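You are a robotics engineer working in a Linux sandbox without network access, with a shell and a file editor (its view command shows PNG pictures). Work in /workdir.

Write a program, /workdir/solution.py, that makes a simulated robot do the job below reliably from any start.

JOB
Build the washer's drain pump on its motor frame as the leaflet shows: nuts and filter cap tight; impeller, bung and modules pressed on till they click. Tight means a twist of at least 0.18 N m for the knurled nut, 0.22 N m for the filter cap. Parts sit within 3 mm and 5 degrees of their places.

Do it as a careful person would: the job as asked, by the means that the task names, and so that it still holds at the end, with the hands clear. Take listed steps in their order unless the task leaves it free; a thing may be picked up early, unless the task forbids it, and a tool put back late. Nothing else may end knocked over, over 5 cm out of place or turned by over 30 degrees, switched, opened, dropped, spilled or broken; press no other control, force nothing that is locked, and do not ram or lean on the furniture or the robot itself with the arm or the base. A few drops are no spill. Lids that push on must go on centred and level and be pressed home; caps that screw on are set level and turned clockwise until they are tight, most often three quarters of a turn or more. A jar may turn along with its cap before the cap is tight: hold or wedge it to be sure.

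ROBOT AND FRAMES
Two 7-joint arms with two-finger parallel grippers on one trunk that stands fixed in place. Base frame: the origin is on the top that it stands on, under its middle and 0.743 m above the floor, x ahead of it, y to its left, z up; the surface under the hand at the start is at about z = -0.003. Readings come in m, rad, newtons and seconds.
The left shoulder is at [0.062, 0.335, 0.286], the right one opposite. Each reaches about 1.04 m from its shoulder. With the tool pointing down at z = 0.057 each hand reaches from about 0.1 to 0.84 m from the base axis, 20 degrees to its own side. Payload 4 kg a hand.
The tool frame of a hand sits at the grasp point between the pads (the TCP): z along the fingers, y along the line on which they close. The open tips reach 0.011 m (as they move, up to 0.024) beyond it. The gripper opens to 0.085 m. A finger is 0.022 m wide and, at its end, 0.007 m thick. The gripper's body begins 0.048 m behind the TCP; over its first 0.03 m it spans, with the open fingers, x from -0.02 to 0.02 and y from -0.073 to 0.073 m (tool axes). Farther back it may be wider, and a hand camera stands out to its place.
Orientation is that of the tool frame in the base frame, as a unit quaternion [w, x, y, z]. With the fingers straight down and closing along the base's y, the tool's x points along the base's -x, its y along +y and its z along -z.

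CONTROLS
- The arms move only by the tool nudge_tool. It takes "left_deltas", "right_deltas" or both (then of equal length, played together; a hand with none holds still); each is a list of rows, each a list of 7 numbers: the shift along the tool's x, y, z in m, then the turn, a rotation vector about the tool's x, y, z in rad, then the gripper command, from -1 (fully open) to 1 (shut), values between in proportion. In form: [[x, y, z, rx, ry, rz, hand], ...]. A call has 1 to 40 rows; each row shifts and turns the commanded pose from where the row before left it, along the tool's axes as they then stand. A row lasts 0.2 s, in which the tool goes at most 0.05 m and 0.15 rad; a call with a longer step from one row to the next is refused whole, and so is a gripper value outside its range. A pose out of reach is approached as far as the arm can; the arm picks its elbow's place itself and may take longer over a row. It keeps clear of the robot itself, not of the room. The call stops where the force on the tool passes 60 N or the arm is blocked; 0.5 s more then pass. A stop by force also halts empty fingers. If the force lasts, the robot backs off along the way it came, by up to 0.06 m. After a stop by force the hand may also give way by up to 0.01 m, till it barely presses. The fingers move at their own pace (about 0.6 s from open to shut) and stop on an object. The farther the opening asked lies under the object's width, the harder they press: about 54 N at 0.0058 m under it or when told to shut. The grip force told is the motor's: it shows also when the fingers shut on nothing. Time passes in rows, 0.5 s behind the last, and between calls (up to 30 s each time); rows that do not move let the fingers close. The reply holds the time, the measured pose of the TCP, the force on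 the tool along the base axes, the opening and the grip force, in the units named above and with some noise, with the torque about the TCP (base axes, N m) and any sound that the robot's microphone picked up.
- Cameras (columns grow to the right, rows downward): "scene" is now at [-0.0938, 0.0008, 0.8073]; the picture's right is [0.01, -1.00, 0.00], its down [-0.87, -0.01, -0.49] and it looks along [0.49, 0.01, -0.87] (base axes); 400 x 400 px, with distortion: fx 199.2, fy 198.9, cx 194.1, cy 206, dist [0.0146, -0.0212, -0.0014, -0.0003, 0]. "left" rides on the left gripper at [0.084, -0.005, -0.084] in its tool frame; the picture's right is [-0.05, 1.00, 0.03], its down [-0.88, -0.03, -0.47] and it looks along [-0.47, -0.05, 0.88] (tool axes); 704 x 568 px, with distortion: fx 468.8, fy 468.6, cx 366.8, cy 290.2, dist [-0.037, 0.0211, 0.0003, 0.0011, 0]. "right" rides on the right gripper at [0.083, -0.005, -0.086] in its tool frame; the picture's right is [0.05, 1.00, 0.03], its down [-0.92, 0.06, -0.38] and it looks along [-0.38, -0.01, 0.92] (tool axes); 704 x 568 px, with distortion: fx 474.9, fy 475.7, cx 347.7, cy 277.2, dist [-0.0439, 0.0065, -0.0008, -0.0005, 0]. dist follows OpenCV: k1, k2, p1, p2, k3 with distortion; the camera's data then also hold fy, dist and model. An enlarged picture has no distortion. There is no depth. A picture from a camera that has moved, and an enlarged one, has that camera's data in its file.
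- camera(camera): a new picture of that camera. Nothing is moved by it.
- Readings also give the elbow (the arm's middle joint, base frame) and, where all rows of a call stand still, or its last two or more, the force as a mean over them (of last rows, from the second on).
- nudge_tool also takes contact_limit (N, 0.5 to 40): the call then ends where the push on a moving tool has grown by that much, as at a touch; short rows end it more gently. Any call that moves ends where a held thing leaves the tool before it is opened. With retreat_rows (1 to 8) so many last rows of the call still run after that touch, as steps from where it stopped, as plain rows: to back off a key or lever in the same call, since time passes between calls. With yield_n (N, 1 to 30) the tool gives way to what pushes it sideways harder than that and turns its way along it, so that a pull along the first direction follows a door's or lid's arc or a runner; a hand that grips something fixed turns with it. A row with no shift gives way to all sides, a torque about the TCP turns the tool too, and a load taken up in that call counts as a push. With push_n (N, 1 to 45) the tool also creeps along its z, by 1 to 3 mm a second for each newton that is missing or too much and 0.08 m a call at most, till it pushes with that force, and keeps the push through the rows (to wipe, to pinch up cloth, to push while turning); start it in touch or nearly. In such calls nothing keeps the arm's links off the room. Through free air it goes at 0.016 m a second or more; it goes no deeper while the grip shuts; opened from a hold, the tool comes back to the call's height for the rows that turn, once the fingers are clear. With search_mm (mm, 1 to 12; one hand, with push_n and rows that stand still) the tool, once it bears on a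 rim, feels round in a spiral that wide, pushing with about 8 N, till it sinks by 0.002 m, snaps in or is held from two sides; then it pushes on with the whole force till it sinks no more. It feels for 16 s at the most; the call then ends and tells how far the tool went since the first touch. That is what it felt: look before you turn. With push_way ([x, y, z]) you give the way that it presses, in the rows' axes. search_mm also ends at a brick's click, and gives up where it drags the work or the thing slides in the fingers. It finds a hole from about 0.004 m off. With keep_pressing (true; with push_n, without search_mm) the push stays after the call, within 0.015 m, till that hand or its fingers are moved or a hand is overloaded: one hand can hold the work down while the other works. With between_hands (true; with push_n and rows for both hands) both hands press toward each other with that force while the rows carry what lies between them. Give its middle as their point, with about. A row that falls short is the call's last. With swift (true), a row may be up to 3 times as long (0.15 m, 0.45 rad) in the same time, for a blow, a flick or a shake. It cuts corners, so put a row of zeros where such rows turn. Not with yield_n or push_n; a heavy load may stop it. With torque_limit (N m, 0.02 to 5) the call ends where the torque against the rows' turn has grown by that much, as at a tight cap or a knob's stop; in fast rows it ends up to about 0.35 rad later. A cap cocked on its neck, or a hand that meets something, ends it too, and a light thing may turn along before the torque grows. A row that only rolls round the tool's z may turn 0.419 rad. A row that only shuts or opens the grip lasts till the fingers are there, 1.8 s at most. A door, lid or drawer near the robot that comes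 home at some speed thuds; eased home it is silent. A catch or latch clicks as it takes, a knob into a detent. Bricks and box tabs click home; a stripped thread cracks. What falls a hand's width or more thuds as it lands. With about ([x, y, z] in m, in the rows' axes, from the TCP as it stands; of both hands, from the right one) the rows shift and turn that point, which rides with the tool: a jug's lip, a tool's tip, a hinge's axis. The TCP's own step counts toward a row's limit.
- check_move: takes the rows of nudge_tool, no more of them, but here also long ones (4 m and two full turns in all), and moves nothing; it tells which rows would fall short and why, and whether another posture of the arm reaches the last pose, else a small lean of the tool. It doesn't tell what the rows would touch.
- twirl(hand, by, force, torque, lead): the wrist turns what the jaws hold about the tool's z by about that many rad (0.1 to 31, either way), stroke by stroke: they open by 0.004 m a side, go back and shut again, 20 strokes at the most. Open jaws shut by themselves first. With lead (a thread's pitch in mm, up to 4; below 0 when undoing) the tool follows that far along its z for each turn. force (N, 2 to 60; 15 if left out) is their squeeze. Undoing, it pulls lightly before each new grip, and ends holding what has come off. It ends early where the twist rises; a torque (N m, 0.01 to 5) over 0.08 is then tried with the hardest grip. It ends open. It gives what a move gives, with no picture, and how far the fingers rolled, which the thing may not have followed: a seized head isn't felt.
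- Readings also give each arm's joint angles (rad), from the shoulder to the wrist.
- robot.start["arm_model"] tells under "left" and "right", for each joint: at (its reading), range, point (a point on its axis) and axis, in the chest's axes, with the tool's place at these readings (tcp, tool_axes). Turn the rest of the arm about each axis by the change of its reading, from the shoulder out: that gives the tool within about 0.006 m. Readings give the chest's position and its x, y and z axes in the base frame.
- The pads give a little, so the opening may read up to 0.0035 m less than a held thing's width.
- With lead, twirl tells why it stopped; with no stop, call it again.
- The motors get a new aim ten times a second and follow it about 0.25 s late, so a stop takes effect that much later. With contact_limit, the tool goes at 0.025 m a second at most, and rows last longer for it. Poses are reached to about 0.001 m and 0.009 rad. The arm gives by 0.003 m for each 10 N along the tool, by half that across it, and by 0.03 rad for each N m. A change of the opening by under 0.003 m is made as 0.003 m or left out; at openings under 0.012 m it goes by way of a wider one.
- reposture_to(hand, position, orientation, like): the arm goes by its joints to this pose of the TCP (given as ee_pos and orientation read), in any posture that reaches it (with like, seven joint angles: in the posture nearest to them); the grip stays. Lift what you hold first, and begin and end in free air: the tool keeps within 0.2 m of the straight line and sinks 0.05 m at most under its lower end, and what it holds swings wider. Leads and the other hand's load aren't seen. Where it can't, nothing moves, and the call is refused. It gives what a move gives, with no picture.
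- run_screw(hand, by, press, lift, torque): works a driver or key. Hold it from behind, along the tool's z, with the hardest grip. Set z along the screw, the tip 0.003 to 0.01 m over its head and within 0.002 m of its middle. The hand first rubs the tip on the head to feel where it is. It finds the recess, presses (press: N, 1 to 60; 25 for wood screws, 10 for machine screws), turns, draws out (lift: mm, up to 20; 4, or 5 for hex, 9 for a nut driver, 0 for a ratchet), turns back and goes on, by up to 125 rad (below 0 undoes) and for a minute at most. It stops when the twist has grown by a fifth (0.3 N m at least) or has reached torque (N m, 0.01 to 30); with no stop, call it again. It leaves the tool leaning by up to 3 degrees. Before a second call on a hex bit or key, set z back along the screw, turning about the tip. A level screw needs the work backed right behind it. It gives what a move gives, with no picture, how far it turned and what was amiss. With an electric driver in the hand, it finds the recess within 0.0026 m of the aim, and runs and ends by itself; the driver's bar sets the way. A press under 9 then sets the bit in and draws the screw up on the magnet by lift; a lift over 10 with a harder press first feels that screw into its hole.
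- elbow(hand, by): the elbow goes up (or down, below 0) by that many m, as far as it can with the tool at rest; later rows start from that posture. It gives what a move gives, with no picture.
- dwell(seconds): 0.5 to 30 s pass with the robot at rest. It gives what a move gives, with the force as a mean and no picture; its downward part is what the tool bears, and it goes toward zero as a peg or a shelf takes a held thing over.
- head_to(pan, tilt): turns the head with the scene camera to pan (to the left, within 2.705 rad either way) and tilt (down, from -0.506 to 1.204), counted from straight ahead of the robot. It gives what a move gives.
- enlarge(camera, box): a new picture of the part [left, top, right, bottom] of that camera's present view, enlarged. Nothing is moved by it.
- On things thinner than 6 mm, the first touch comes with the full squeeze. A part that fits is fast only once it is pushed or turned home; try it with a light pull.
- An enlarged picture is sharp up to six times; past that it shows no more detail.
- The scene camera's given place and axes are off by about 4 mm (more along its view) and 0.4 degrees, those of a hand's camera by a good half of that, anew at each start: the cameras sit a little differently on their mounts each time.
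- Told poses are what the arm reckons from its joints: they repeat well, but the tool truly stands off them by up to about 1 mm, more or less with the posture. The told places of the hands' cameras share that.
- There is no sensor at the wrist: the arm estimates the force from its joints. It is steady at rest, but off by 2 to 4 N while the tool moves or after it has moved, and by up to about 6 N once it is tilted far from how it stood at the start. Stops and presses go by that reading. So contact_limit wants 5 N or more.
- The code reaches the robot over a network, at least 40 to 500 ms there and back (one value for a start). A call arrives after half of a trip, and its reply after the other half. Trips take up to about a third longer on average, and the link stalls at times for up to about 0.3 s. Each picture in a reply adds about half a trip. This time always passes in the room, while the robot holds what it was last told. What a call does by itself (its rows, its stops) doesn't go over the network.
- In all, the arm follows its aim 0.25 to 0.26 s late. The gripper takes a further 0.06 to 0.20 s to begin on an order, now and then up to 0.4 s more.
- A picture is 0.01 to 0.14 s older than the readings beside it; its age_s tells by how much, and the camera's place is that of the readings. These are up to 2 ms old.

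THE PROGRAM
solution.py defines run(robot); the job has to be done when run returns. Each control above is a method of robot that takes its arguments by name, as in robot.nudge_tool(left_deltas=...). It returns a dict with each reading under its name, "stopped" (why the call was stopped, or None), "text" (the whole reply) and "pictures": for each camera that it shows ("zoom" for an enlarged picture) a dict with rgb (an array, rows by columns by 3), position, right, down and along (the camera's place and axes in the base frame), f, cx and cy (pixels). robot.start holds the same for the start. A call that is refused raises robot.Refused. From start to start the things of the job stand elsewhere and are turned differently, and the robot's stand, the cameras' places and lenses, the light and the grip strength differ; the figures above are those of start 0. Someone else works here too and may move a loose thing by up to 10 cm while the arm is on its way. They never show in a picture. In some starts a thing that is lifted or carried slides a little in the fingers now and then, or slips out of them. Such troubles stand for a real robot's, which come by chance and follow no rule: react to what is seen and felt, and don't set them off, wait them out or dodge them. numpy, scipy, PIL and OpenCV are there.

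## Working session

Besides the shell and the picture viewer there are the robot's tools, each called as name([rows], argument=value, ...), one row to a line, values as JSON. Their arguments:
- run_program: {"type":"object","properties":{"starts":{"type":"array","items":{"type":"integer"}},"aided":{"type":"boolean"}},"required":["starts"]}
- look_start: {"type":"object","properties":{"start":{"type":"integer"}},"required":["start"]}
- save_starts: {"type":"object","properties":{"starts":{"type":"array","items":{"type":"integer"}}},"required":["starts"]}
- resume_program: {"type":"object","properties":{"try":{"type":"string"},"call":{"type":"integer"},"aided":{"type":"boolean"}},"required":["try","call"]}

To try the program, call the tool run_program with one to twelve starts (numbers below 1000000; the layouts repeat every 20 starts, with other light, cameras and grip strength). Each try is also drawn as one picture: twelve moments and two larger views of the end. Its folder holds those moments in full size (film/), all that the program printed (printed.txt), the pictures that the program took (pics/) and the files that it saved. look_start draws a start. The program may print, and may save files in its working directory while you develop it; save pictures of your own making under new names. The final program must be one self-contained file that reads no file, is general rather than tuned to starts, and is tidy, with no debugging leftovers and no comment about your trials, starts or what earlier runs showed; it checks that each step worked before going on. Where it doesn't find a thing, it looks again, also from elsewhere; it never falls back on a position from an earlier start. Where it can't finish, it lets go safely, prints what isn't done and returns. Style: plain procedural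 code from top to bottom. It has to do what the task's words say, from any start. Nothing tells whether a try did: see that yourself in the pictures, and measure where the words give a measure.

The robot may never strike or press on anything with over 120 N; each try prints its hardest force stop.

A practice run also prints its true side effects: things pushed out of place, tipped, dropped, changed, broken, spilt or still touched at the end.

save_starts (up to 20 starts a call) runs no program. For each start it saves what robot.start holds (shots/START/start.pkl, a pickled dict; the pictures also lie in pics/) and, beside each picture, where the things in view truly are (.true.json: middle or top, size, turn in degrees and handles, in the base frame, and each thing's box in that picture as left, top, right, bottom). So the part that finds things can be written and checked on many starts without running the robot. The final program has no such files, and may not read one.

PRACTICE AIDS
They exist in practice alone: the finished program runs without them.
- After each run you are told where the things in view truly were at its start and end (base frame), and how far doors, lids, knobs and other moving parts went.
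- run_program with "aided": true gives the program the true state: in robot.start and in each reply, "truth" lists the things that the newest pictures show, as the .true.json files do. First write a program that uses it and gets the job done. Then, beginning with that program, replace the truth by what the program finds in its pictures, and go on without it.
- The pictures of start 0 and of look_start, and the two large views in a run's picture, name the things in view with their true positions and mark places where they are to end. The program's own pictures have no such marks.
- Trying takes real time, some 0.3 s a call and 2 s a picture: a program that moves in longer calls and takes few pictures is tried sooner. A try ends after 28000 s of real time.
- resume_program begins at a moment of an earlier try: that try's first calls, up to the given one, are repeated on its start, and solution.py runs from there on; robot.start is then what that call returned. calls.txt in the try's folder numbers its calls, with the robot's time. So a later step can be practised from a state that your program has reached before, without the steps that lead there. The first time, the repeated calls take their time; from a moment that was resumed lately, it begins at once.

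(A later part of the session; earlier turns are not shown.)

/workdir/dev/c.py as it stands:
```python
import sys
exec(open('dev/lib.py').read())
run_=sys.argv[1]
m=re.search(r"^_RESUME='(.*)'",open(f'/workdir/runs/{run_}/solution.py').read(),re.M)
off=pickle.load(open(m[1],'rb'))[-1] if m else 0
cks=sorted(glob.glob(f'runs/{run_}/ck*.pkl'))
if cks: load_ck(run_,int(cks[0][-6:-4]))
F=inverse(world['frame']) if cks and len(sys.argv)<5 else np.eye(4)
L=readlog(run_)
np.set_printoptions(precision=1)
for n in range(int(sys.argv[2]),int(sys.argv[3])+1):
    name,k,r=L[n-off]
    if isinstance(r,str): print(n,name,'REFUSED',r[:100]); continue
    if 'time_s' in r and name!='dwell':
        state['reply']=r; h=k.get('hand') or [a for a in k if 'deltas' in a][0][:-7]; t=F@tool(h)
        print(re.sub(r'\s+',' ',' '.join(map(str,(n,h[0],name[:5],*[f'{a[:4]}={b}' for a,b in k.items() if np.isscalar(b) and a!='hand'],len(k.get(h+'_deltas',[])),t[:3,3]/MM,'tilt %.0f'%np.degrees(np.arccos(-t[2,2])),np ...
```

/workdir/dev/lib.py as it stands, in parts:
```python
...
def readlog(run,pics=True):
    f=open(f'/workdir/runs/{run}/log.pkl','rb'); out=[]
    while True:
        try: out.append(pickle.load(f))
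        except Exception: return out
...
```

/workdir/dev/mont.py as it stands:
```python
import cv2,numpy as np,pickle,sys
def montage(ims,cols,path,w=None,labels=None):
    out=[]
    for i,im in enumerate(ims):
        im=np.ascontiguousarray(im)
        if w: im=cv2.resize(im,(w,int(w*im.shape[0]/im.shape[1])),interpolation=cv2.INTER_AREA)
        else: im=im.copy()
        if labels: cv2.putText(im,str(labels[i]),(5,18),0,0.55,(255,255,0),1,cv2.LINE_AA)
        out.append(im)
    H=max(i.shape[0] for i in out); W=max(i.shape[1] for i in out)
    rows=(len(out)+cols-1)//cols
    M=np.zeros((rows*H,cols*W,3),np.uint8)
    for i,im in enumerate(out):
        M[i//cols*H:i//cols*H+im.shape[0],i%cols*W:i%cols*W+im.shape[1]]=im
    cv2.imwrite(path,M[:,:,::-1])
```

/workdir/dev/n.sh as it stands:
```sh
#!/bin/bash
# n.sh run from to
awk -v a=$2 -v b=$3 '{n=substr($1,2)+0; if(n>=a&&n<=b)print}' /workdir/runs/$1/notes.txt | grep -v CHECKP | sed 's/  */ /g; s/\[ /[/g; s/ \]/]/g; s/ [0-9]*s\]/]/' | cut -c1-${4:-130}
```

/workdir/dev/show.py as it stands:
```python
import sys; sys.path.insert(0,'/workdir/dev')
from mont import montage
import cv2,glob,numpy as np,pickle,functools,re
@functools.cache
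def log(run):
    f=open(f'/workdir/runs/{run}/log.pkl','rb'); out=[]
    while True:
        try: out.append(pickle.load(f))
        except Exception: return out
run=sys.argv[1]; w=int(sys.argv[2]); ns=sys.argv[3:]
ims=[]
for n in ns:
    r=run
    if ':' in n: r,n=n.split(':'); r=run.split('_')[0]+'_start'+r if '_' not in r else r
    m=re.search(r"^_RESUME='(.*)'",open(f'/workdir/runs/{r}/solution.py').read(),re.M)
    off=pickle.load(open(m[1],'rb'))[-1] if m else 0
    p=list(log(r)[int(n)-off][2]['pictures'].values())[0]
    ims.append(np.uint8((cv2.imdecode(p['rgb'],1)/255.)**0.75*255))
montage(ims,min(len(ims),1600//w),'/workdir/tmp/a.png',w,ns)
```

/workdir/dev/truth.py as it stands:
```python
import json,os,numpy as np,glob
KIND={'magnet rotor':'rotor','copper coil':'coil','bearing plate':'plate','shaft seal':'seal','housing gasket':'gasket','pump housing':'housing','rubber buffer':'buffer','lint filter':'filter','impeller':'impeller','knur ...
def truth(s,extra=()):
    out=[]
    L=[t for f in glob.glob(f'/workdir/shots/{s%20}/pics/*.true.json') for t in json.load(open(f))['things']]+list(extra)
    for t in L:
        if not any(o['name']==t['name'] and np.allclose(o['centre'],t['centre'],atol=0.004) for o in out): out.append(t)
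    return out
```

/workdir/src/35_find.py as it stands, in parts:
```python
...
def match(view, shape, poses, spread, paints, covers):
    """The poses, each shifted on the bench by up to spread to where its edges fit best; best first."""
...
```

```bash
cd /workdir && dev/n.sh 030_start52 118 212; echo; dev/n.sh 030_start57 120 170; dev/n.sh 030_start57 238 290
```

```text
[121] sight coil left 0.97 [0.01 -0.74 0.] [0.04 -0.01 -0.36]
[125] gripped 26.7 of 27.6, 50 N, 0.95 [0.33 0.01 0.22] [0.01 0. -0.05]
[127] kept 0.94/0.95
[130] !!!! TROUBLE stopped in row 5 (left hand): the held thing left the tool; the commanded pose is now the measured one
[131] kept 0.10/0.95
[131] slip 0.24 [-2.4 -0.68 4.93] [-0.23 -13.23 -0.41]
[133] !!!! TROUBLE the coil slipped out of the fingers
[141] found coil [0.31 -0.08 -0.] 0.6151047767698188
[141] == plan coil right 0.10 lean 0 
[145] sight coil right 0.36 [2.21 -0.5 -0.] [-0.01 -0.01 0.96]
[145] !!!! TROUBLE the coil is not where it was
[152] found coil [0.31 -0.08 -0.] 0.5692986696117028
[152] == plan coil right 0.10 lean -0 
[156] sight coil right 0.37 [2.05 -0.83 -0.] [-0. -0.01 0.46]
[156] !!!! TROUBLE the coil is not where it was
[163] found coil [0.31 -0.08 -0.] 0.5814712561606505
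[163] == plan coil right 0.10 lean -0 
[167] sight coil right 0.44 [1.87 -1. -0.] [-0.01 -0.01 0.1]
[171] gripped 27.6 of 27.6, 51 N, 0.34 [0.35 -0.4 0.51] [0.16 -0.04 -0.]
[173] kept 0.26/0.36
[173] slip 0.58 [-1.06 -0.19 1.33] [0.19 -5.56 0.16]
[176] !!!! TROUBLE stopped in row 3 (right hand): the held thing left the tool; the commanded pose is now the measured one
[177] kept 0.14/0.36
[177] slip 0.22 [-1.45 -0.14 5.48] [-0.46 -5.57 -0.1]
[179] !!!! TROUBLE the coil slipped out of the fingers
[185] found coil [0.38 -0.03 -0.] 0.49352769765500376
[185] == plan coil left 0.75 lean -20 
[191] sight coil left 0.45 [2.87 4.68 0.] [-0.03 0.03 0.49]
[195] gripped 26.4 of 27.6, 57 N, 0.47 [-0.33 0.38 -0.98] [-1.3 -1.05 0.65]
[197] kept 0.48/0.46
[202] kept 0.48/0.46
[203] frame 0.86 [0.15 0.72 -0.14]
[206] lowered [0.09 -0.1 29.85] [-1.9 -0.8 2.5] True None
[207] push 12 {'search_mm': 3} [-2.4 -1. 11.1] ['the left tool went since the first touch: [-0.0034, -0.0007, 0.0]']
[207] searched [-3.11 -0.9 30.05]
[208] kept 0.51/0.46
[210] kept 0.50/0.46
[211] frame 0.87 [-0.04 0.31 0.05]

[122] sight coil right 0.96 [-0.66 0.3 0.03] [0.02 -0.08 -0.3]
[126] gripped 25.3 of 26.0, 52 N, 0.91 [0.33 0.39 0.14] [-0.2 0.7 -0.01]
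[128] kept 0.94/0.96
[131] !!!! TROUBLE stopped in row 8 (right hand): the held thing left the tool; the commanded pose is now the measured one
[132] kept 0.11/0.96
[132] slip 0.43 [-6.5 -0.7 -12.72] [0.23 -41.54 0.02]
[134] !!!! TROUBLE the coil slipped out of the fingers
[142] found coil [0.37 0.02 -0.] 0.6296061677460546
[142] == plan coil right 0.10 lean 0 
[148] sight coil right 0.47 [0.18 -1.88 -0.] [-0. -0. -2.3]
[152] gripped 25.3 of 26.0, 44 N, 0.43 [0.2 -0.96 0.21] [0.24 0.4 0.02]
[154] kept 0.51/0.59
[159] kept 0.51/0.59
[160] frame 0.89 [0.33 0.33 0.45]
[163] lowered [-0.11 -0.11 27.22] [-1.5 -0.2 0.8] True None
[164] push 12 {'search_mm': 3} [-0.4 -0.8 7.8] ['the right tool went since the first touch: [-0.0029, -0.0003, 0.0]']
[164] searched [-2.71 -0.01 27.22]
[165] kept 0.52/0.59
[167] kept 0.51/0.59
[168] frame 0.88 [0.32 0.32 0.47]
[241] == plan coil left 0.10 lean -0 
[248] sight coil left 0.48 [-0.31 -1.37 -0.] [-0.02 -0. 2.08]
[252] gripped 26.0 of 26.0, 48 N, 0.48 [0.58 0.65 -0.39] [0.68 -0.37 0.01]
[254] kept 0.23/0.49
[254] slip 0.41 [-1.86 -0.26 6.54] [0.29 -9.63 0.15]
[256] !!!! TROUBLE the coil slipped out of the fingers
[264] found coil [0.19 -0.07 -0.] 0.5920595592149103
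[264] == plan coil left 0.10 lean -0 
[266] untwist right [-0.38 0.41 1.07 1.48 -0.4 1.86 3.01]
[267] now [-1.08 0.29 0.01 1.45 -0.18 1.76 2.66]
[271] sight coil left 0.62 [1.05 -0.21 -0.01] [-0.05 0.03 -0.29]
[275] gripped 25.3 of 26.0, 44 N, 0.53 [0.19 0.13 0.31] [0.26 -1.14 -0.]
[277] kept 0.69/0.65
[282] kept 0.76/0.65
[283] frame 0.85 [-0. 0.11 -0.38]
[286] lowered [-0.09 -0.54 28.11] [0.3 -1.8 -0.5] True None
[287] push 12 {'search_mm': 3} [-2.2 -4.4 6.6] ['the left tool went since the first touch: [-0.0029, -0.0001, 0.0]']
[287] searched [-2.79 -0.74 28.31]
[288] kept 0.73/0.65
[290] kept 0.74/0.65
```

```bash
cd /workdir && python dev/show.py 030_start52 400 121 141 145 191 57:122 57:142 57:148 57:271 2>&1 | tail -1
```

```text
(no output)
```

View /workdir/tmp/a.png

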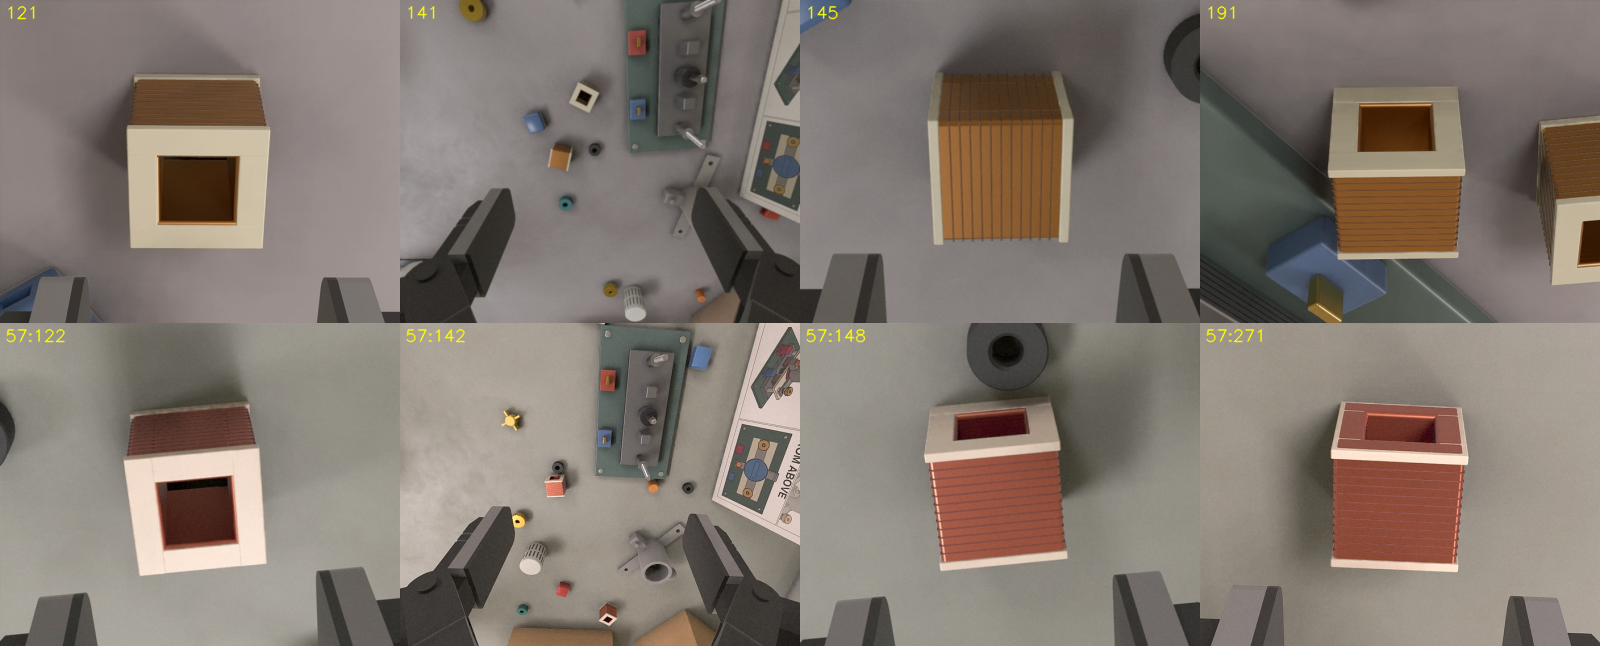

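```bash
cd /workdir && cat dev/lib.py
```

```text
import sys,pickle,json,os,re,glob,time
sys.path.insert(0,'/workdir/dev')
from mont import montage
from truth import truth,KIND
for _f in sorted(glob.glob('/workdir/src/*.py')): exec(compile(open(_f).read(),_f,'exec'))
np.set_printoptions(precision=3,suppress=True,linewidth=200)
cv2.setNumThreads(1)
def overlay(v,shape,covers=[],sp=1e-3,gamma=0.75,k=1,im=None,col=(0,255,0)):
    if im is None:
        im=(((v['rgb']/255.)**gamma)*255).astype(np.uint8)
        im=cv2.resize(im,None,fx=k,fy=k,interpolation=cv2.INTER_CUBIC)
    if not shape: return im
    pts,n,o=edges_of(v,shape,list(covers),sp)
    for p,oo in zip(project(v,pts),o):
        p=(p+0.5)*k-0.5
        cv2.circle(im,(int(p[0]*16),int(p[1]*16)),10,col if oo else (255,0,255),-1,cv2.LINE_AA,4)
    return im
SCALE=[0.992,0.937,0.981,0.93,0.943,0.962,0.943,0.93,0.968,0.93,0.981,0.975,0.987,0.956,0.956,0.981,0.968,0.93,0.924,0.943]
def note(*a): print(*a)
def readlog(run,pics=True):
    f=open(f'/workdir/runs/{run}/log.pkl','rb'); out=[]
    while True:
        try: out.append(pickle.load(f))
        except Exception: return out
def unpack(r): return dict(r,pictures={k:dict(p,rgb=cv2.imdecode(p['rgb'],1)) for k,p in r.get('pictures',{}).items()})
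class Replay:
    class Refused(Exception): pass
    def __init__(s,run,at=0): s.log=readlog(run); s.start=unpack(s.log[0][2]); s.i=at
    def __getattr__(s,n):
        def f(**k):
            s.i+=1
            if s.i>=len(s.log) or s.log[s.i][0]!=n: raise SystemExit(f'replay diverged at {s.i}: {n}')
            r=s.log[s.i][2]
            if isinstance(r,str): raise s.Refused(r)
            return unpack(r)
        return f
def view_at(L,n):
    name,k,r=L[n]; h=k['camera']; state['reply']=[x[2] for x in L[:n] if isinstance(x[2],dict) and 'time_s' in x[2]][-1]
    class R:
        Refused=Exception
        def enlarge(s,**k): return unpack(r)
    state['robot']=R(); return look(h)
def load_ck(run,k):
    w,a,p,st,n=pickle.load(open(f'/workdir/runs/{run}/ck{k:02d}.pkl','rb')); world.update(w); arms.update(a); parts[:]=p; state.update(st); return n
def part_of(kind): return [p for p in parts if p['kind']==kind][0]
```

```bash
cd /workdir && for s in 56 54 47 43 50 53 55 58 59 48; do echo "# $s"; awk '/CHECKPOINT 13/,/CHECKPOINT 14/' runs/030_start$s/notes.txt | grep -E "plan|gripped|lowered|searched|end|twirl" | sed 's/  */ /g; s/\[ /[/g; s/ \]/]/g; s/ [0-9]*s\]/]/' | cut -c1-75 | head -$([ $s -gt 53 -a $s -lt 57 -a $s != 55 ] && echo 14 || echo 5); done
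```

```text
# 56
[547] == plan cap right 0.00 lean 0 
[555] gripped 56.8 of 57.1, 47 N, 0.66 [0.1 -0.11 0.45] [0.29 0.19 0.08]
[566] lowered [0.66 0.94 4.01] [-2.8 1.9 1.4] True None
[567] searched [0.46 0.64 4.01]
[574] lowered [0.74 0.74 3.] [-2.3 0.6 9.7] False None
[575] searched [0.54 0.44 2.9]
[582] lowered [0.57 0.08 3.2] [-2.4 2. 2.5] True None
[583] searched [0.17 -0.02 2.7]
[595] == plan cap right 0.00 lean -0 
[603] gripped 56.8 of 57.1, 45 N, 0.63 [0.35 -0.44 0.06] [0.39 -0.15 0.07]
[614] lowered [0.69 0.85 4.37] [0.6 -0.3 1.7] True None
[615] searched [0.49 0.55 4.37]
[622] lowered [0.79 1.15 3.6] [-3.8 0.8 2.9] True None
[623] searched [0.49 0.85 3.5]
# 54
[497] == plan cap right 0.00 lean 0 
[507] gripped 55.6 of 56.5, 34 N, 0.52 [-0.7 0.14 0.37] [0.24 0.13 0.03]
[518] lowered [0.06 0.46 4.47] [1.2 -0.4 -1.4] True None
[519] searched [1.06 1.46 3.37]
[526] lowered [0.45 0.6 4.28] [-0.1 -0.1 6.3] False None
[527] searched [0.95 1.3 3.28]
[534] lowered [1.07 1.56 3.33] [0.8 0.2 -1.] True None
[535] searched [0.97 1.56 3.23]
[547] == plan cap right 0.00 lean 0 
[555] gripped 56.4 of 56.5, 35 N, 0.50 [0.26 -0.1 -0.2] [0.26 -0.44 0.]
[566] lowered [0.81 1.17 3.77] [1. 0.4 -1.4] True None
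[567] searched [0.51 0.77 3.77]
[574] lowered [0.89 0.86 2.83] [2.1 0.4 -1.6] True None
[575] searched [0.69 0.56 2.73]
# 47
[499] == plan cap right 0.03 lean 0 
[507] gripped 54.8 of 54.9, 38 N, 0.76 [-0.04 0.58 -0.06] [0.18 0.88 -0.11]
[518] lowered [0.64 0.63 3.12] [-0.2 -1.1 1.1] True None
[519] searched [0.64 0.33 2.72]
[526] lowered [0.86 0.46 2.99] [1.1 0.2 0.6] True None
# 43
[485] == plan cap right 0.08 lean -10 
[495] gripped 54.0 of 54.6, 42 N, 0.64 [0.18 0.11 0.31] [0.14 0.41 -0.35]
[506] lowered [0.87 0.07 1.78] [-2.6 -1.2 7.2] False None
[507] end [0.87 0.07 1.78]
[517] twirl [1.22 -0.85 -7.56] ['fingers rolled: 13.003', 'strokes: 5']
# 50
[475] == plan cap right 0.00 lean 0 
[483] gripped 58.1 of 58.2, 45 N, 0.71 [0.7 -0.28 -0.53] [0.4 -0.31 -0.11]
[494] lowered [0.26 -0.08 1.34] [-0.2 1. 1.8] True None
[495] end [0.26 -0.08 1.34]
[504] twirl [0.31 -0.5 -6.43] ['fingers rolled: 11.903', 'strokes: 6', 'sto
# 53
[503] == plan cap left 0.00 lean -0 
[511] gripped 55.6 of 56.5, 52 N, 0.75 [-0.1 -0.73 0.08] [0.23 -0.62 -0.02]
[522] lowered [-0.56 0.12 2.03] [0.6 -0.5 2.2] True None
[523] end [-0.56 0.12 2.03]
[532] twirl [-0.32 -0.43 -7.64] ['fingers rolled: 13.003', 'strokes: 5']
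# 55
[507] == plan cap right 0.03 lean -0 
[515] gripped 57.4 of 58.1, 46 N, 0.71 [0.21 0.51 0.13] [0.43 0.64 0.14]
[526] lowered [0.19 -0.76 0.91] [0.1 -1. 0.] True None
[527] end [0.19 -0.76 0.91]
[536] twirl [0.26 -0.93 -7.18] ['fingers rolled: 12.392', 'strokes: 7', 'st
# 58
[553] == plan cap right 0.01 lean 0 
[563] gripped 54.3 of 54.7, 40 N, 0.81 [0.2 -0.03 0.11] [-0.09 0.19 -0.07]
[577] == plan cap right 0.01 lean 0 
[585] gripped 54.3 of 54.7, 43 N, 0.73 [0.4 -0.32 0.03] [0.14 0.38 -0.01]
[596] lowered [0.21 0.56 1.7] [1.6 0. 8.6] False None
# 59
[526] == plan cap left 0.00 lean -0 
[534] gripped 54.7 of 55.4, 45 N, 0.73 [-0.02 0.56 0.4] [-0.2 0.64 -0.04]
[545] lowered [0.19 0.06 -0.] [-2. 1. 6.8] False None
[546] end [0.19 0.06 -0.]
[556] twirl [0.04 0.36 -5.24] ['fingers rolled: 11.083', 'strokes: 6', 'sto
# 48
[578] == plan cap left 0.00 lean 0 
[588] gripped 56.2 of 56.9, 48 N, 0.73 [-0.02 0.01 -0.07] [-0.25 0.24 -0.09
[599] lowered [0.2 0.1 0.08] [-0.1 1.7 5.2] False None
[600] end [0.2 0.1 0.08]
[610] twirl [0.08 0.46 -4.53] ['fingers rolled: 10.158', 'strokes: 6', 'sto
```

```bash
cd /workdir && dev/n.sh 030_start56 700 741 100; python dev/c.py 030_start56 733 745 | cut -c1-110; python - <<'E'
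exec(open('/workdir/dev/lib.py').read())
L=readlog('030_start56')
for i in (735,736,737,739,741,743):
    r=L[i][2]
    if 'time_s' in r: print(i,L[i][0],r['right_joint angles'],r['right_elbow'],r['right_wrist_torque'],[l for l in r['text'].split('\n') if not l.startswith(('time','left','right','chest','head'))])
print(np.array(L[741][1]['right_deltas']))
E
python dev/show.py 030_start56 500 732 738 740 2>&1 | tail -1
```

```text
[701] == plan cap right 0.00 lean -0 
[705] sight cap right 0.69 [-1.06 0.46 -0.03] [0.07 -0.08 -1.94]
[709] gripped 56.8 of 57.1, 50 N, 0.66 [0.33 -0.34 -0.15] [0.48 -0.17 0.1]
[711] kept 0.75/0.73
[716] kept 0.72/0.73
[717] frame 0.72 [0.79 -0.33 0.06]
[720] lowered [0.48 0.89 3.72] [0. 1.8 1.8] True None
[721] push 12 {'search_mm': 3} [-4.7 1.2 8.5] ['the right tool went since the first touch: [0.0001, 
[721] searched [0.58 0.79 3.32]
[722] kept 0.72/0.73
[724] kept 0.68/0.73
[725] frame 0.75 [0.7 -0.32 0.04]
[728] lowered [0.57 1.03 4.45] [-1.8 2.4 0.8] True None
[729] push 12 {'search_mm': 3} [-1.3 0.7 1.2] ['the right tool went since the first touch: [-0.0001,
[729] searched [0.37 0.93 4.45]
[730] kept 0.60/0.73
[730] slip 0.79 [-0.75 0.14 1.07] [0.17 -2.72 -0.41]
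[732] kept 0.77/0.73
[733] frame 0.73 [0.88 -0.19 0.02]
[736] lowered [0.94 0.84 3.2] [-1.9 2.5 3.1] True None
[737] push 12 {'search_mm': 3} [-0.3 8.4 9.1] ['the right tool went since the first touch: [0.0001, 
[737] searched [1.04 0.84 3.]
[738] kept 0.50/0.73
[738] slip 0.79 [-0.31 -0.03 -0.47] [-0.26 -0.42 -0.46]
[739] !!!! TROUBLE the cap does not go on
[740] kept 0.75/0.73
[741] !!!! TROUBLE stopped in row 2 (right hand): the arm was blocked; the commanded pose is now the
734 r nudge 2 [ 0.8 -0.5 183.9] tilt 2 [-1.1 1.2 2.6] w56.8 
735 r nudge 2 [ 0.6 -0.4 178. ] tilt 2 [-2.4 1.1 0.9] w56.8 
736 r nudge cont=8 9 [ -0.2 0.6 160.7] tilt 3 [-1.9 2.5 3.1] w56.3 stopped in row 9 (right hand): the force on
737 r nudge push=12 sear=3 8 [ -0.2 0.7 160.5] tilt 3 [-0.3 8.4 9.1] w56.3 
739 r nudge 5 [ -0.3 0.7 160.4] tilt 2 [ 9.7 18.9 -22.2] w56.8 
741 r nudge 2 [ -0.6 0.8 160.5] tilt 1 [-2.5 0.6 1.8] w56.8 stopped in row 2 (right hand): the arm was blocked
743 r nudge 2 [ -0.8 1. 160.9] tilt 3 [-2.1 1.7 0.7] w56.3 stopped in row 2 (right hand): the arm was blocked;
745 r nudge 2 [ -1. 1.3 161. ] tilt 4 [-1.1 1.2 2.1] w56.3 stopped in row 2 (right hand): the arm was blocked;
735 nudge_tool [0.925, 0.789, 0.051, 1.108, -0.033, 1.203, -0.18] [0.244, -0.0938, 0.582] [-0.27, -0.43, -0.21] []
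736 nudge_tool [0.92, 0.803, 0.045, 1.138, -0.035, 1.152, -0.176] [0.2481, -0.0919, 0.5782] [-0.47, -0.58, -0.12] ["stopped in row 9 (right hand): the force on the tool changed by as much as was asked; the commanded pose now lies on the row's line, as far along as the tool got"]
737 nudge_tool [0.911, 0.805, 0.037, 1.138, -0.037, 1.152, -0.192] [0.2501, -0.094, 0.577] [-0.8, -0.31, -0.23] ['the right tool went since the first touch: [0.0001, -0.0001, -0.0002]']
739 nudge_tool [0.906, 0.817, 0.031, 1.11, -0.04, 1.183, -0.19] [0.2539, -0.0919, 0.5741] [0.09, -0.33, -0.26] []
741 nudge_tool [0.899, 0.85, 0.026, 1.042, -0.04, 1.26, -0.192] [0.261, -0.086, 0.5631] [-0.12, -0.36, -0.22] ['stops so far: 1', 'stopped in row 2 (right hand): the arm was blocked; the commanded pose is now the measured one']
743 nudge_tool [0.894, 0.876, 0.021, 0.988, -0.042, 1.318, -0.192] [0.2669, -0.081, 0.5549] [-0.44, -0.46, -0.14] ['stops so far: 2', 'stopped in row 2 (right hand): the arm was blocked; the commanded pose is now the measured one']
[[ 0.001 -0.001 -0.038  0.     0.     0.    -0.108]
 [ 0.     0.     0.     0.     0.     0.    -0.108]]
```

```bash
cd /workdir && dev/n.sh 030_start48 297 375 100 | grep -v -E "frame|push"; echo; dev/n.sh 030_start48 755 830 110 | grep -v -E "frame"; echo;  dev/n.sh 030_start59 640 720 110 | grep -v -E "frame"; echo; dev/n.sh 030_start54 800 873 110 | grep -v -E "frame"
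```

```text
[297] !!!! TROUBLE the impeller slipped out of the fingers
[306] askew 0.7123491282533078 [[-0.63 -0.13 0.76]
[306] == plan impeller right 0.02 lean -18 
[309] sight impeller right 0.77 [0.48 -1.03 0.] [-0.02 -0.01 -2.97]
[313] gripped 30.0 of 29.9, 41 N, 0.75 [0.57 0. -0.71] [-1.04 0.14 0.3]
[315] kept 0.73/0.74
[319] kept 0.70/0.74
[323] lowered [0.51 0.41 7.78] [-0.6 3.5 2.7] True None
[324] searched [0.51 -1.89 8.08]
[325] kept 0.72/0.74
[327] kept 0.69/0.74
[331] lowered [0.34 -0.37 7.98] [-2.8 2.2 2.5] True None
[332] searched [1.24 -2.87 8.48]
[333] kept 0.72/0.74
[335] kept 0.71/0.74
[339] lowered [0.43 0.48 7.92] [-1.1 2.1 1.1] True None
[340] searched [-0.77 0.28 8.32]
[341] kept 0.70/0.74
[342] !!!! TROUBLE the impeller does not go on
[343] kept 0.71/0.74
[348] kept 0.38/0.74
[348] slip 0.83 [-0.46 0.05 6.01] [0.51 10.29 -0.75]
[352] == plan impeller right 0.00 lean 0 
[357] sight impeller right 0.97 [-0.05 1.56 0.01] [0.02 0.01 1.15]
[361] gripped 30.0 of 29.9, 43 N, 0.80 [0.06 -0.21 -0.13] [0.03 -0.07 -0.]
[363] kept 0.88/0.87
[368] kept 0.89/0.87
[372] lowered [0.48 0.14 8.72] [-0.6 0.9 2.] True None
[373] searched [0.18 -0.56 1.02]
[374] kept 0.83/0.87
[375] end [0.28 -0.16 -0.18]

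[757] kept 0.52/0.96
[757] slip 0.91 [2.5 0.3 -1.96] [-0.03 12.61 0.08]
[761] lowered [-0.53 0.01 9.61] [0.6 0.5 -1.1] True None
[762] push 12 {'search_mm': 3} [1.5 1.2 -0.1] ['the left tool went since the first touch: [0.0039, 0.0013, -0.
[762] searched [3.67 1.51 -0.49]
[763] kept 0.95/0.96
[764] push 18 {} [-0.4 -2.3 13.] []
[765] push 32 {} [1.7 0.9 -0.5] ['stops so far: 1, the hardest at 60 N', 'stopped in row 5 (left hand): the fo
[766] push 45 {} [1.1 1.2 3.3] ['stops so far: 2, the hardest at 62 N', 'stopped in row 5 (left hand): the for
[768] kept 0.82/0.96
[772] lowered [-0.25 -0.3 8.01] [2.5 0.2 -0.3] True None
[773] push 12 {'search_mm': 3} [2.2 1.6 -0.9] ['the left tool went since the first touch: [0.0044, 0.0023, -0.
[773] searched [4.05 2.1 -1.79]
[774] kept 0.77/0.96
[774] slip 0.97 [-0.85 0.18 -0.48] [-0.06 0.2 0.25]
[775] push 18 {} [0.6 -1. 17.] ['stops so far: 2, the hardest at 62 N']
[776] push 32 {} [-3.7 -3.5 23.8] ['stops so far: 2, the hardest at 62 N']
[777] push 45 {} [1.5 1.6 -0.6] ['stops so far: 3, the hardest at 74 N', 'stopped in row 4 (left hand): the fo
[779] kept 0.93/0.96
[783] lowered [-0.6 -0.27 8.66] [1.9 0. 0.1] True None
[784] push 12 {'search_mm': 3} [1.9 0.5 -0.1] ['the left tool went since the first touch: [0.0043, 0.0019, -0.
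[784] searched [3.8 1.53 -0.94]
[785] kept 0.94/0.96
[786] push 18 {} [2.8 -1.4 16.3] ['stops so far: 3, the hardest at 74 N']
[787] push 32 {} [16.1 -2. 38.4] ['stops so far: 3, the hardest at 74 N']
[788] push 45 {} [2.7 1. 1.7] ['stops so far: 4, the hardest at 74 N', 'stopped in row 3 (left hand): the forc
[789] !!!! TROUBLE the cut-out does not go on
[790] kept 0.89/0.96
[795] kept 0.55/0.96
[795] slip 0.66 [-0.28 0.2 -0.68] [0.02 -5.02 0.03]
[805] sight cut-out right 0.99 [2.43 -0.62 -0.] [-0.02 0. 0.81]
[806] pic slot 0.30768847
[809] sight cut-out right 0.99 [0.51 -0.52 -0.02] [0.01 -0.01 0.15]
[810] pic slot 0.07199836
[810] == plan cut-out left 0.26 lean 40 
[812] untwist right [-1.82 0.55 -1.23 1.44 0.18 1.74 2.16]
[813] now [-1.1 0.29 -0.02 1.45 -0.18 1.75 2.66]
[817] sight cut-out left 0.99 [-1.59 -0.28 -0.01] [0. -0. 0.15]
[821] gripped 21.1 of 21.2, 46 N, 0.92 [-0.31 -0.53 -0.92] [-0.16 0.32 -0.13]
[823] kept 0.98/0.98
[828] kept 0.93/0.98

[642] kept 0.89/0.85
[646] lowered [-0.58 -0.45 7.94] [-5.2 2.5 -0.9] True None
[647] push 12 {'search_mm': 3} [-1.8 2.5 -0.1] ['the left tool went since the first touch: [-0.0026, 0.0008, -
[647] searched [-3.38 0.65 1.94]
[648] kept 0.90/0.85
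[649] push 18 {} [-4.8 4.9 16.7] []
[650] push 32 {} [-10.3 7.3 32.3] []
[651] push 45 {} [-14.1 8.1 45.] []
[653] kept 0.65/0.85
[653] slip 0.89 [0.48 0.09 -0.88] [-0.29 4.26 0.12]
[657] lowered [-1.19 -0.05 8.75] [-4.4 2.4 -0.2] True None
[658] push 12 {'search_mm': 3} [-1. 4. -0.2] ['the left tool went since the first touch: [-0.0023, -0.0003, -0
[658] searched [-3.59 -0.45 2.35]
[659] kept 0.89/0.85
[660] push 18 {} [-6.6 5.9 18.] []
[661] push 32 {} [-10.7 6.7 32.3] []
[662] push 45 {} [-14.3 8.1 45.9] []
[664] kept 0.75/0.85
[668] lowered [-0.87 0.12 8.57] [-4.8 2.2 -0.8] True None
[669] push 12 {'search_mm': 3} [-3. 2.9 -1.1] ['the left tool went since the first touch: [-0.001, 0.0002, -0.
[669] searched [-1.87 0.12 3.07]
[670] kept 0.76/0.85
[671] push 18 {} [-7.1 3.8 17.9] []
[672] push 32 {} [-10.9 5.8 32.8] []
[673] push 45 {} [-14.9 7. 45.4] []
[674] !!!! TROUBLE the cut-out does not go on
[675] kept 0.77/0.85
[680] kept 0.56/0.85
[680] slip 0.90 [-3.9 0.28 2.71] [-0.17 -11.62 0.14]
[690] sight cut-out right 0.98 [-1.78 -0.97 0.01] [-0.01 0.02 -0.1]
[691] pic slot 0.5848136
[694] sight cut-out right 0.98 [1.3 1.26 0.01] [0. -0.02 -0.09]
[695] pic slot 0.013593197
[695] == plan cut-out left 0.33 lean 40 
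[700] elbow [-0.01 0.02 0.56] [0.04 0.03 0.58] [0.1 0.02 0.57] [-0.4 -0.11 0.23]
[702] sight cut-out left 0.99 [0.01 -0.17 -0.01] [-0. 0. 0.33]
[706] gripped 20.9 of 20.7, 41 N, 0.87 [-0.46 0.14 -0.36] [0.15 0.38 0.12]
[708] kept 0.87/0.86
[713] kept 0.91/0.86
[717] lowered [-0.3 -0.25 5.88] [-1. 3. 0.] True None
[718] kept 0.89/0.86
[719] push 18 {} [-7.5 4.9 18.] []
[720] push 32 {} [-10.8 6.2 31.8] ['heard: snap']
[720] end [-0.6 -0.45 -0.62]

[800] sight bung right 0.96 [-0.62 0.83 -0.] [-0.02 0. -2.85]
[804] gripped 15.1 of 15.3, 40 N, 0.58 [-0.25 -0.31 -0.22] [0.1 -0.28 0.03]
[806] kept 0.95/0.57
[811] kept 0.96/0.57
[815] lowered [0.74 0.77 8.95] [0.8 0.2 -0.8] True None
[816] push 12 {'search_mm': 3} [2.1 -0.2 -2.3] ['the right tool went since the first touch: [0.0005, 0.0002, -
[816] searched [1.04 0.87 8.15]
[817] kept 0.93/0.57
[819] kept 0.82/0.57
[823] lowered [0.51 0.65 9.68] [1.7 -2.2 -1.5] True None
[824] push 12 {'search_mm': 3} [1.4 0.5 -2.4] ['the right tool went since the first touch: [-0.001, -0.0011, -
[824] searched [-0.69 -0.55 7.58]
[825] kept 0.85/0.57
[827] kept 0.81/0.57
[831] lowered [0.08 0.51 8.46] [0.5 0.2 -3.5] True None
[832] push 12 {'search_mm': 3} [1.7 1.1 -1.6] ['the right tool went since the first touch: [-0.0011, -0.0008, 
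[832] searched [-1.22 -0.29 7.86]
[833] kept 0.79/0.57
[834] !!!! TROUBLE the bung does not go on
[835] kept 0.74/0.57
[840] kept 0.65/0.57
[844] == plan bung right 0.23 lean -10 
[849] sight bung right 0.99 [0.82 1.57 -0.] [0.02 -0.01 -1.92]
[853] gripped 15.1 of 15.3, 34 N, 0.89 [0.97 0.05 -0.4] [0.61 0.02 -0.11]
[855] kept 0.92/0.88
[860] kept 0.87/0.88
[864] lowered [-0.39 0.59 9.11] [2.6 0.7 -1.7] True None
[865] push 12 {'search_mm': 3} [0.8 -1. -3.8] ['the right tool went since the first touch: [-0.0005, -0.0013, 
[865] searched [-0.89 -0.91 7.51]
[866] kept 0.63/0.88
[866] slip 0.86 [0.8 0.07 0.06] [-0.16 3.87 -0.31]
[867] push 18 {} [-3.5 -5.9 14.6] []
[868] push 32 {} [-5.8 -9.2 31.9] ['heard: snap']
[868] end [-1.59 -0.61 2.21]
[873] pic seat bung 0.88 [-0.03 0.54 1.98] 0.56
```

```bash
cd /workdir && dev/n.sh 030_start48 715 760 110; dev/n.sh 030_start59 615 644 110; python dev/show.py 030_start48 400 750 757 763 774 59:635 59:642 59:648 59:718 2>&1 | tail -1
```

```text
[715] pic slot 0.63153744
[718] sight cut-out right 0.99 [0.06 -0.71 -0.01] [0. -0.02 -0.02]
[719] pic slot 0.08422017
[719] == plan cut-out right 0.05 lean -10 halfway
[723] sight cut-out right 0.99 [0.23 -0.1 -0.] [-0. -0.01 0.11]
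[727] gripped 21.1 of 21.2, 46 N, 0.99 [0.63 0.03 0.37] [-0.41 0.72 -0.06]
[729] kept 0.99/0.99
[734] kept 0.99/0.99
[738] == plan cut-out left 0.26 lean 40 
[744] elbow [-0.01 0.02 0.56] [0.04 0.02 0.57] [0.1 0.02 0.57] [0.18 -0.22 -0.12]
[746] sight cut-out left 0.99 [-0.49 -1.24 -0.01] [-0. 0. 0.11]
[750] gripped 21.1 of 21.2, 43 N, 0.93 [-0.39 -0.16 -0.21] [-0.07 0.26 -0.06]
[752] kept 0.96/0.96
[757] kept 0.52/0.96
[757] slip 0.91 [2.5 0.3 -1.96] [-0.03 12.61 0.08]
[758] frame 0.73 [0.81 -0.88 -0.2]
[615] frame 0.78 [-0.14 -0.07 0.21]
[616] pic seat capacitor 0.78 [-0.02 -0.11 -0.39] 0.87
[620] sight cut-out right 0.98 [-0.43 0.23 0.01] [0.01 0.01 -0.46]
[621] pic slot 0.06775546
[624] sight cut-out right 0.98 [1.56 0.49 0.01] [0.01 -0.01 0.16]
[625] pic slot 0.3454404
[625] == plan cut-out left 0.33 lean 40 
[631] sight cut-out left 0.99 [-1.73 0.43 -0.01] [-0. -0. 0.17]
[635] gripped 20.9 of 20.7, 42 N, 0.89 [0.26 0.29 -1.07] [-0.12 0.13 -0.1]
[637] kept 0.86/0.85
[642] kept 0.89/0.85
[643] frame 0.77 [0.67 -0.3 -0.03]
```

View /workdir/tmp/a.png

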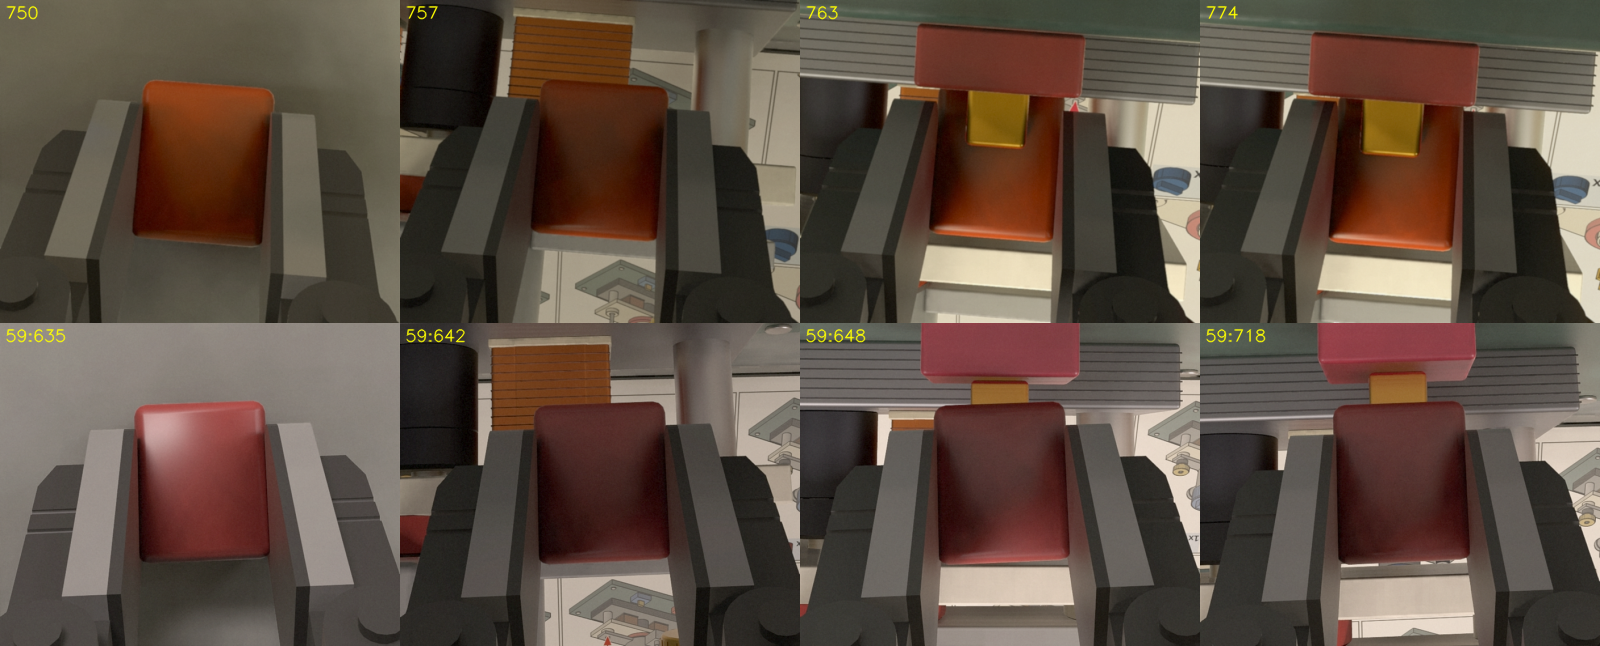

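```bash
cd /workdir && grep -E "^\[(647|658|669) " runs/030_start59/notes.txt | grep push | cut -c40-250; python dev/c.py 030_start59 644 653 | cut -c1-90; python dev/c.py 030_start59 716 721 | cut -c1-90; cat > dev/t18.py <<'E'
exec(open('/workdir/dev/lib.py').read())
import io,contextlib
# free-air slips: free fit
for run in sorted(os.listdir('/workdir/runs')):
    if not re.match(sys.argv[1],run): continue
    N=open(f'/workdir/runs/{run}/notes.txt').read().split('\n'); L=None; k=0; touched=False
    for ln in N:
        m=re.match(r'\[(\d+) \d+s\] (\S+) ?(.*)',ln)
        if not m: continue
        n,w,rest=int(m[1]),m[2],m[3]
        if w=='CHECKPOINT': k=int(rest)
        if w=='==': kind=rest.split()[1]
        if w=='gripped': g=n; touched=False
        if w in('lowered','tip','!!!!'): touched=True
        if w=='slip' and not touched: print(run,k,kind,g,n,re.sub(' +',' ',rest))
E
python dev/t18.py '02[2-4]|030'
```

```text
1.8  2.5 -0.1] ['the left tool went since the first touch: [-0.0026, 0.0008, -0.0042]', 'stopped in row 8 (left hand): it sank and bears again, or is held from two sides; the commanded pose is now the measured o
1.   4.  -0.2] ['the left tool went since the first touch: [-0.0023, -0.0003, -0.005]', 'stopped in row 8 (left hand): it sank and bears again, or is held from two sides; the commanded pose is now the measured o
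3.   2.9 -1.1] ['the left tool went since the first touch: [-0.001, 0.0002, -0.0037]', 'stopped in row 8 (left hand): it sank and bears again, or is held from two sides; the commanded pose is now the measured on
644 l nudge 2 [-38.5 -71.5 63.4] tilt 50 [-1.7 2.6 -1.2] w20.9 
645 l nudge 2 [-37.8 -72.1 58.4] tilt 50 [-2.2 3.2 1. ] w20.9 
646 l nudge cont=8 7 [-37.4 -72.5 53.8] tilt 50 [-5.2 2.5 -0.9] w20.9 stopped in row 4 (le
647 l nudge push=12 sear=3 8 [-38.2 -75.4 47.8] tilt 56 [-1.8 2.5 -0.1] w20.9 stopped in r
649 l nudge push=18 8 [-38.2 -75.8 47.3] tilt 57 [-4.8 4.9 16.7] w20.9 
650 l nudge push=32 8 [-38.1 -76.1 46.4] tilt 58 [-10.3 7.3 32.3] w20.9 
651 l nudge push=45 8 [-38.1 -76. 45.7] tilt 59 [-14.1 8.1 45. ] w20.9 
652 l nudge 7 [-38.1 -74.3 63.5] tilt 57 [-2.1 2.1 -0.8] w20.9 
716 l nudge 2 [-37.8 -71.6 59.4] tilt 50 [-1. 3.2 -0.7] w20.9 
717 l nudge cont=8 7 [-37.6 -71.6 52.5] tilt 50 [-1. 3. 0.] w20.9 stopped in row 5 (left h
719 l nudge push=18 8 [-37.4 -71.6 50.5] tilt 50 [-7.5 4.9 18. ] w20.9 
720 l nudge push=32 8 [-37.3 -71.8 46. ] tilt 51 [-10.8 6.2 31.8] w20.9 snap 
721 l nudge 2 [-37.6 -71.6 46.3] tilt 50 [-6.1 3.8 7.5] w20.9 
022_start0 12 filter 591 593 0.02 [-0.42 0.06 -0.01] [ 0. -0.53 0. ]
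023_start0 15 cut-out 747 754 0.98 [1.77 0.03 0.95] [ 0.01 1.74 -0. ]
024_start40 5 seal 237 239 0.24 [2.41 0.01 4.75] [-0.04 -1.15 -0.04]
024_start40 15 cut-out 632 639 0.98 [ 0. -0.02 0.15] [-0.15 2.94 0.04]
024_start41 2 coil 162 169 0.97 [-0.08 0.03 1.56] [-0.22 -0.23 0. ]
024_start43 0 rotor 115 117 0.03 [ 0.17 0.03 -0.05] [ 0.01 -5.62 0.01]
030_start43 0 rotor 93 100 0.92 [0.01 0.05 1.76] [-0.18 0.04 -0.05]
030_start43 2 coil 146 153 0.96 [-0.38 0.03 2.55] [-0.02 0.1 0.01]
030_start43 3 plate 172 179 0.74 [ 0.02 0.11 -0.11] [0.08 0.31 0.07]
030_start43 12 filter 469 471 0.77 [-1.72 -0.02 0.5 ] [ 0.02 -2.45 0.03]
030_start43 15 cut-out 638 640 0.95 [-0.24 -0.03 -0.67] [ 0.08 1.75 -0.09]
030_start43 15 cut-out 660 667 0.84 [0.45 0.08 0.6 ] [ 0.08 -0.15 -0.03]
030_start48 13 cap 588 595 0.70 [-0.51 0.15 3.6 ] [-0.39 -1.74 0.22]
030_start48 15 cut-out 750 757 0.91 [ 2.5 0.3 -1.96] [-0.03 12.61 0.08]
030_start52 1 coil 171 173 0.58 [-1.06 -0.19 1.33] [ 0.19 -5.56 0.16]
030_start53 1 coil 126 133 0.94 [0.11 0.06 3.27] [-0.29 0.67 0.09]
030_start53 7 housing 315 322 0.79 [0.52 0.01 0.35] [ 0.01 0.64 -4.09]
030_start54 15 cut-out 763 765 0.89 [ 0.12 -0.03 -0.02] [0.06 1.43 0.11]
030_start57 1 coil 201 208 0.61 [ 2.89 0.11 -2.73] [ 0.47 15.49 -0.67]
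030_start57 1 coil 252 254 0.41 [-1.86 -0.26 6.54] [ 0.29 -9.63 0.15]
030_start57 1 coil 326 328 0.62 [-0.59 0.31 2.35] [-0.11 -3.64 0.21]
030_start58 2 coil 156 163 0.97 [-0.06 -0.05 2.23] [ 0.23 -0.43 -0.09]
```

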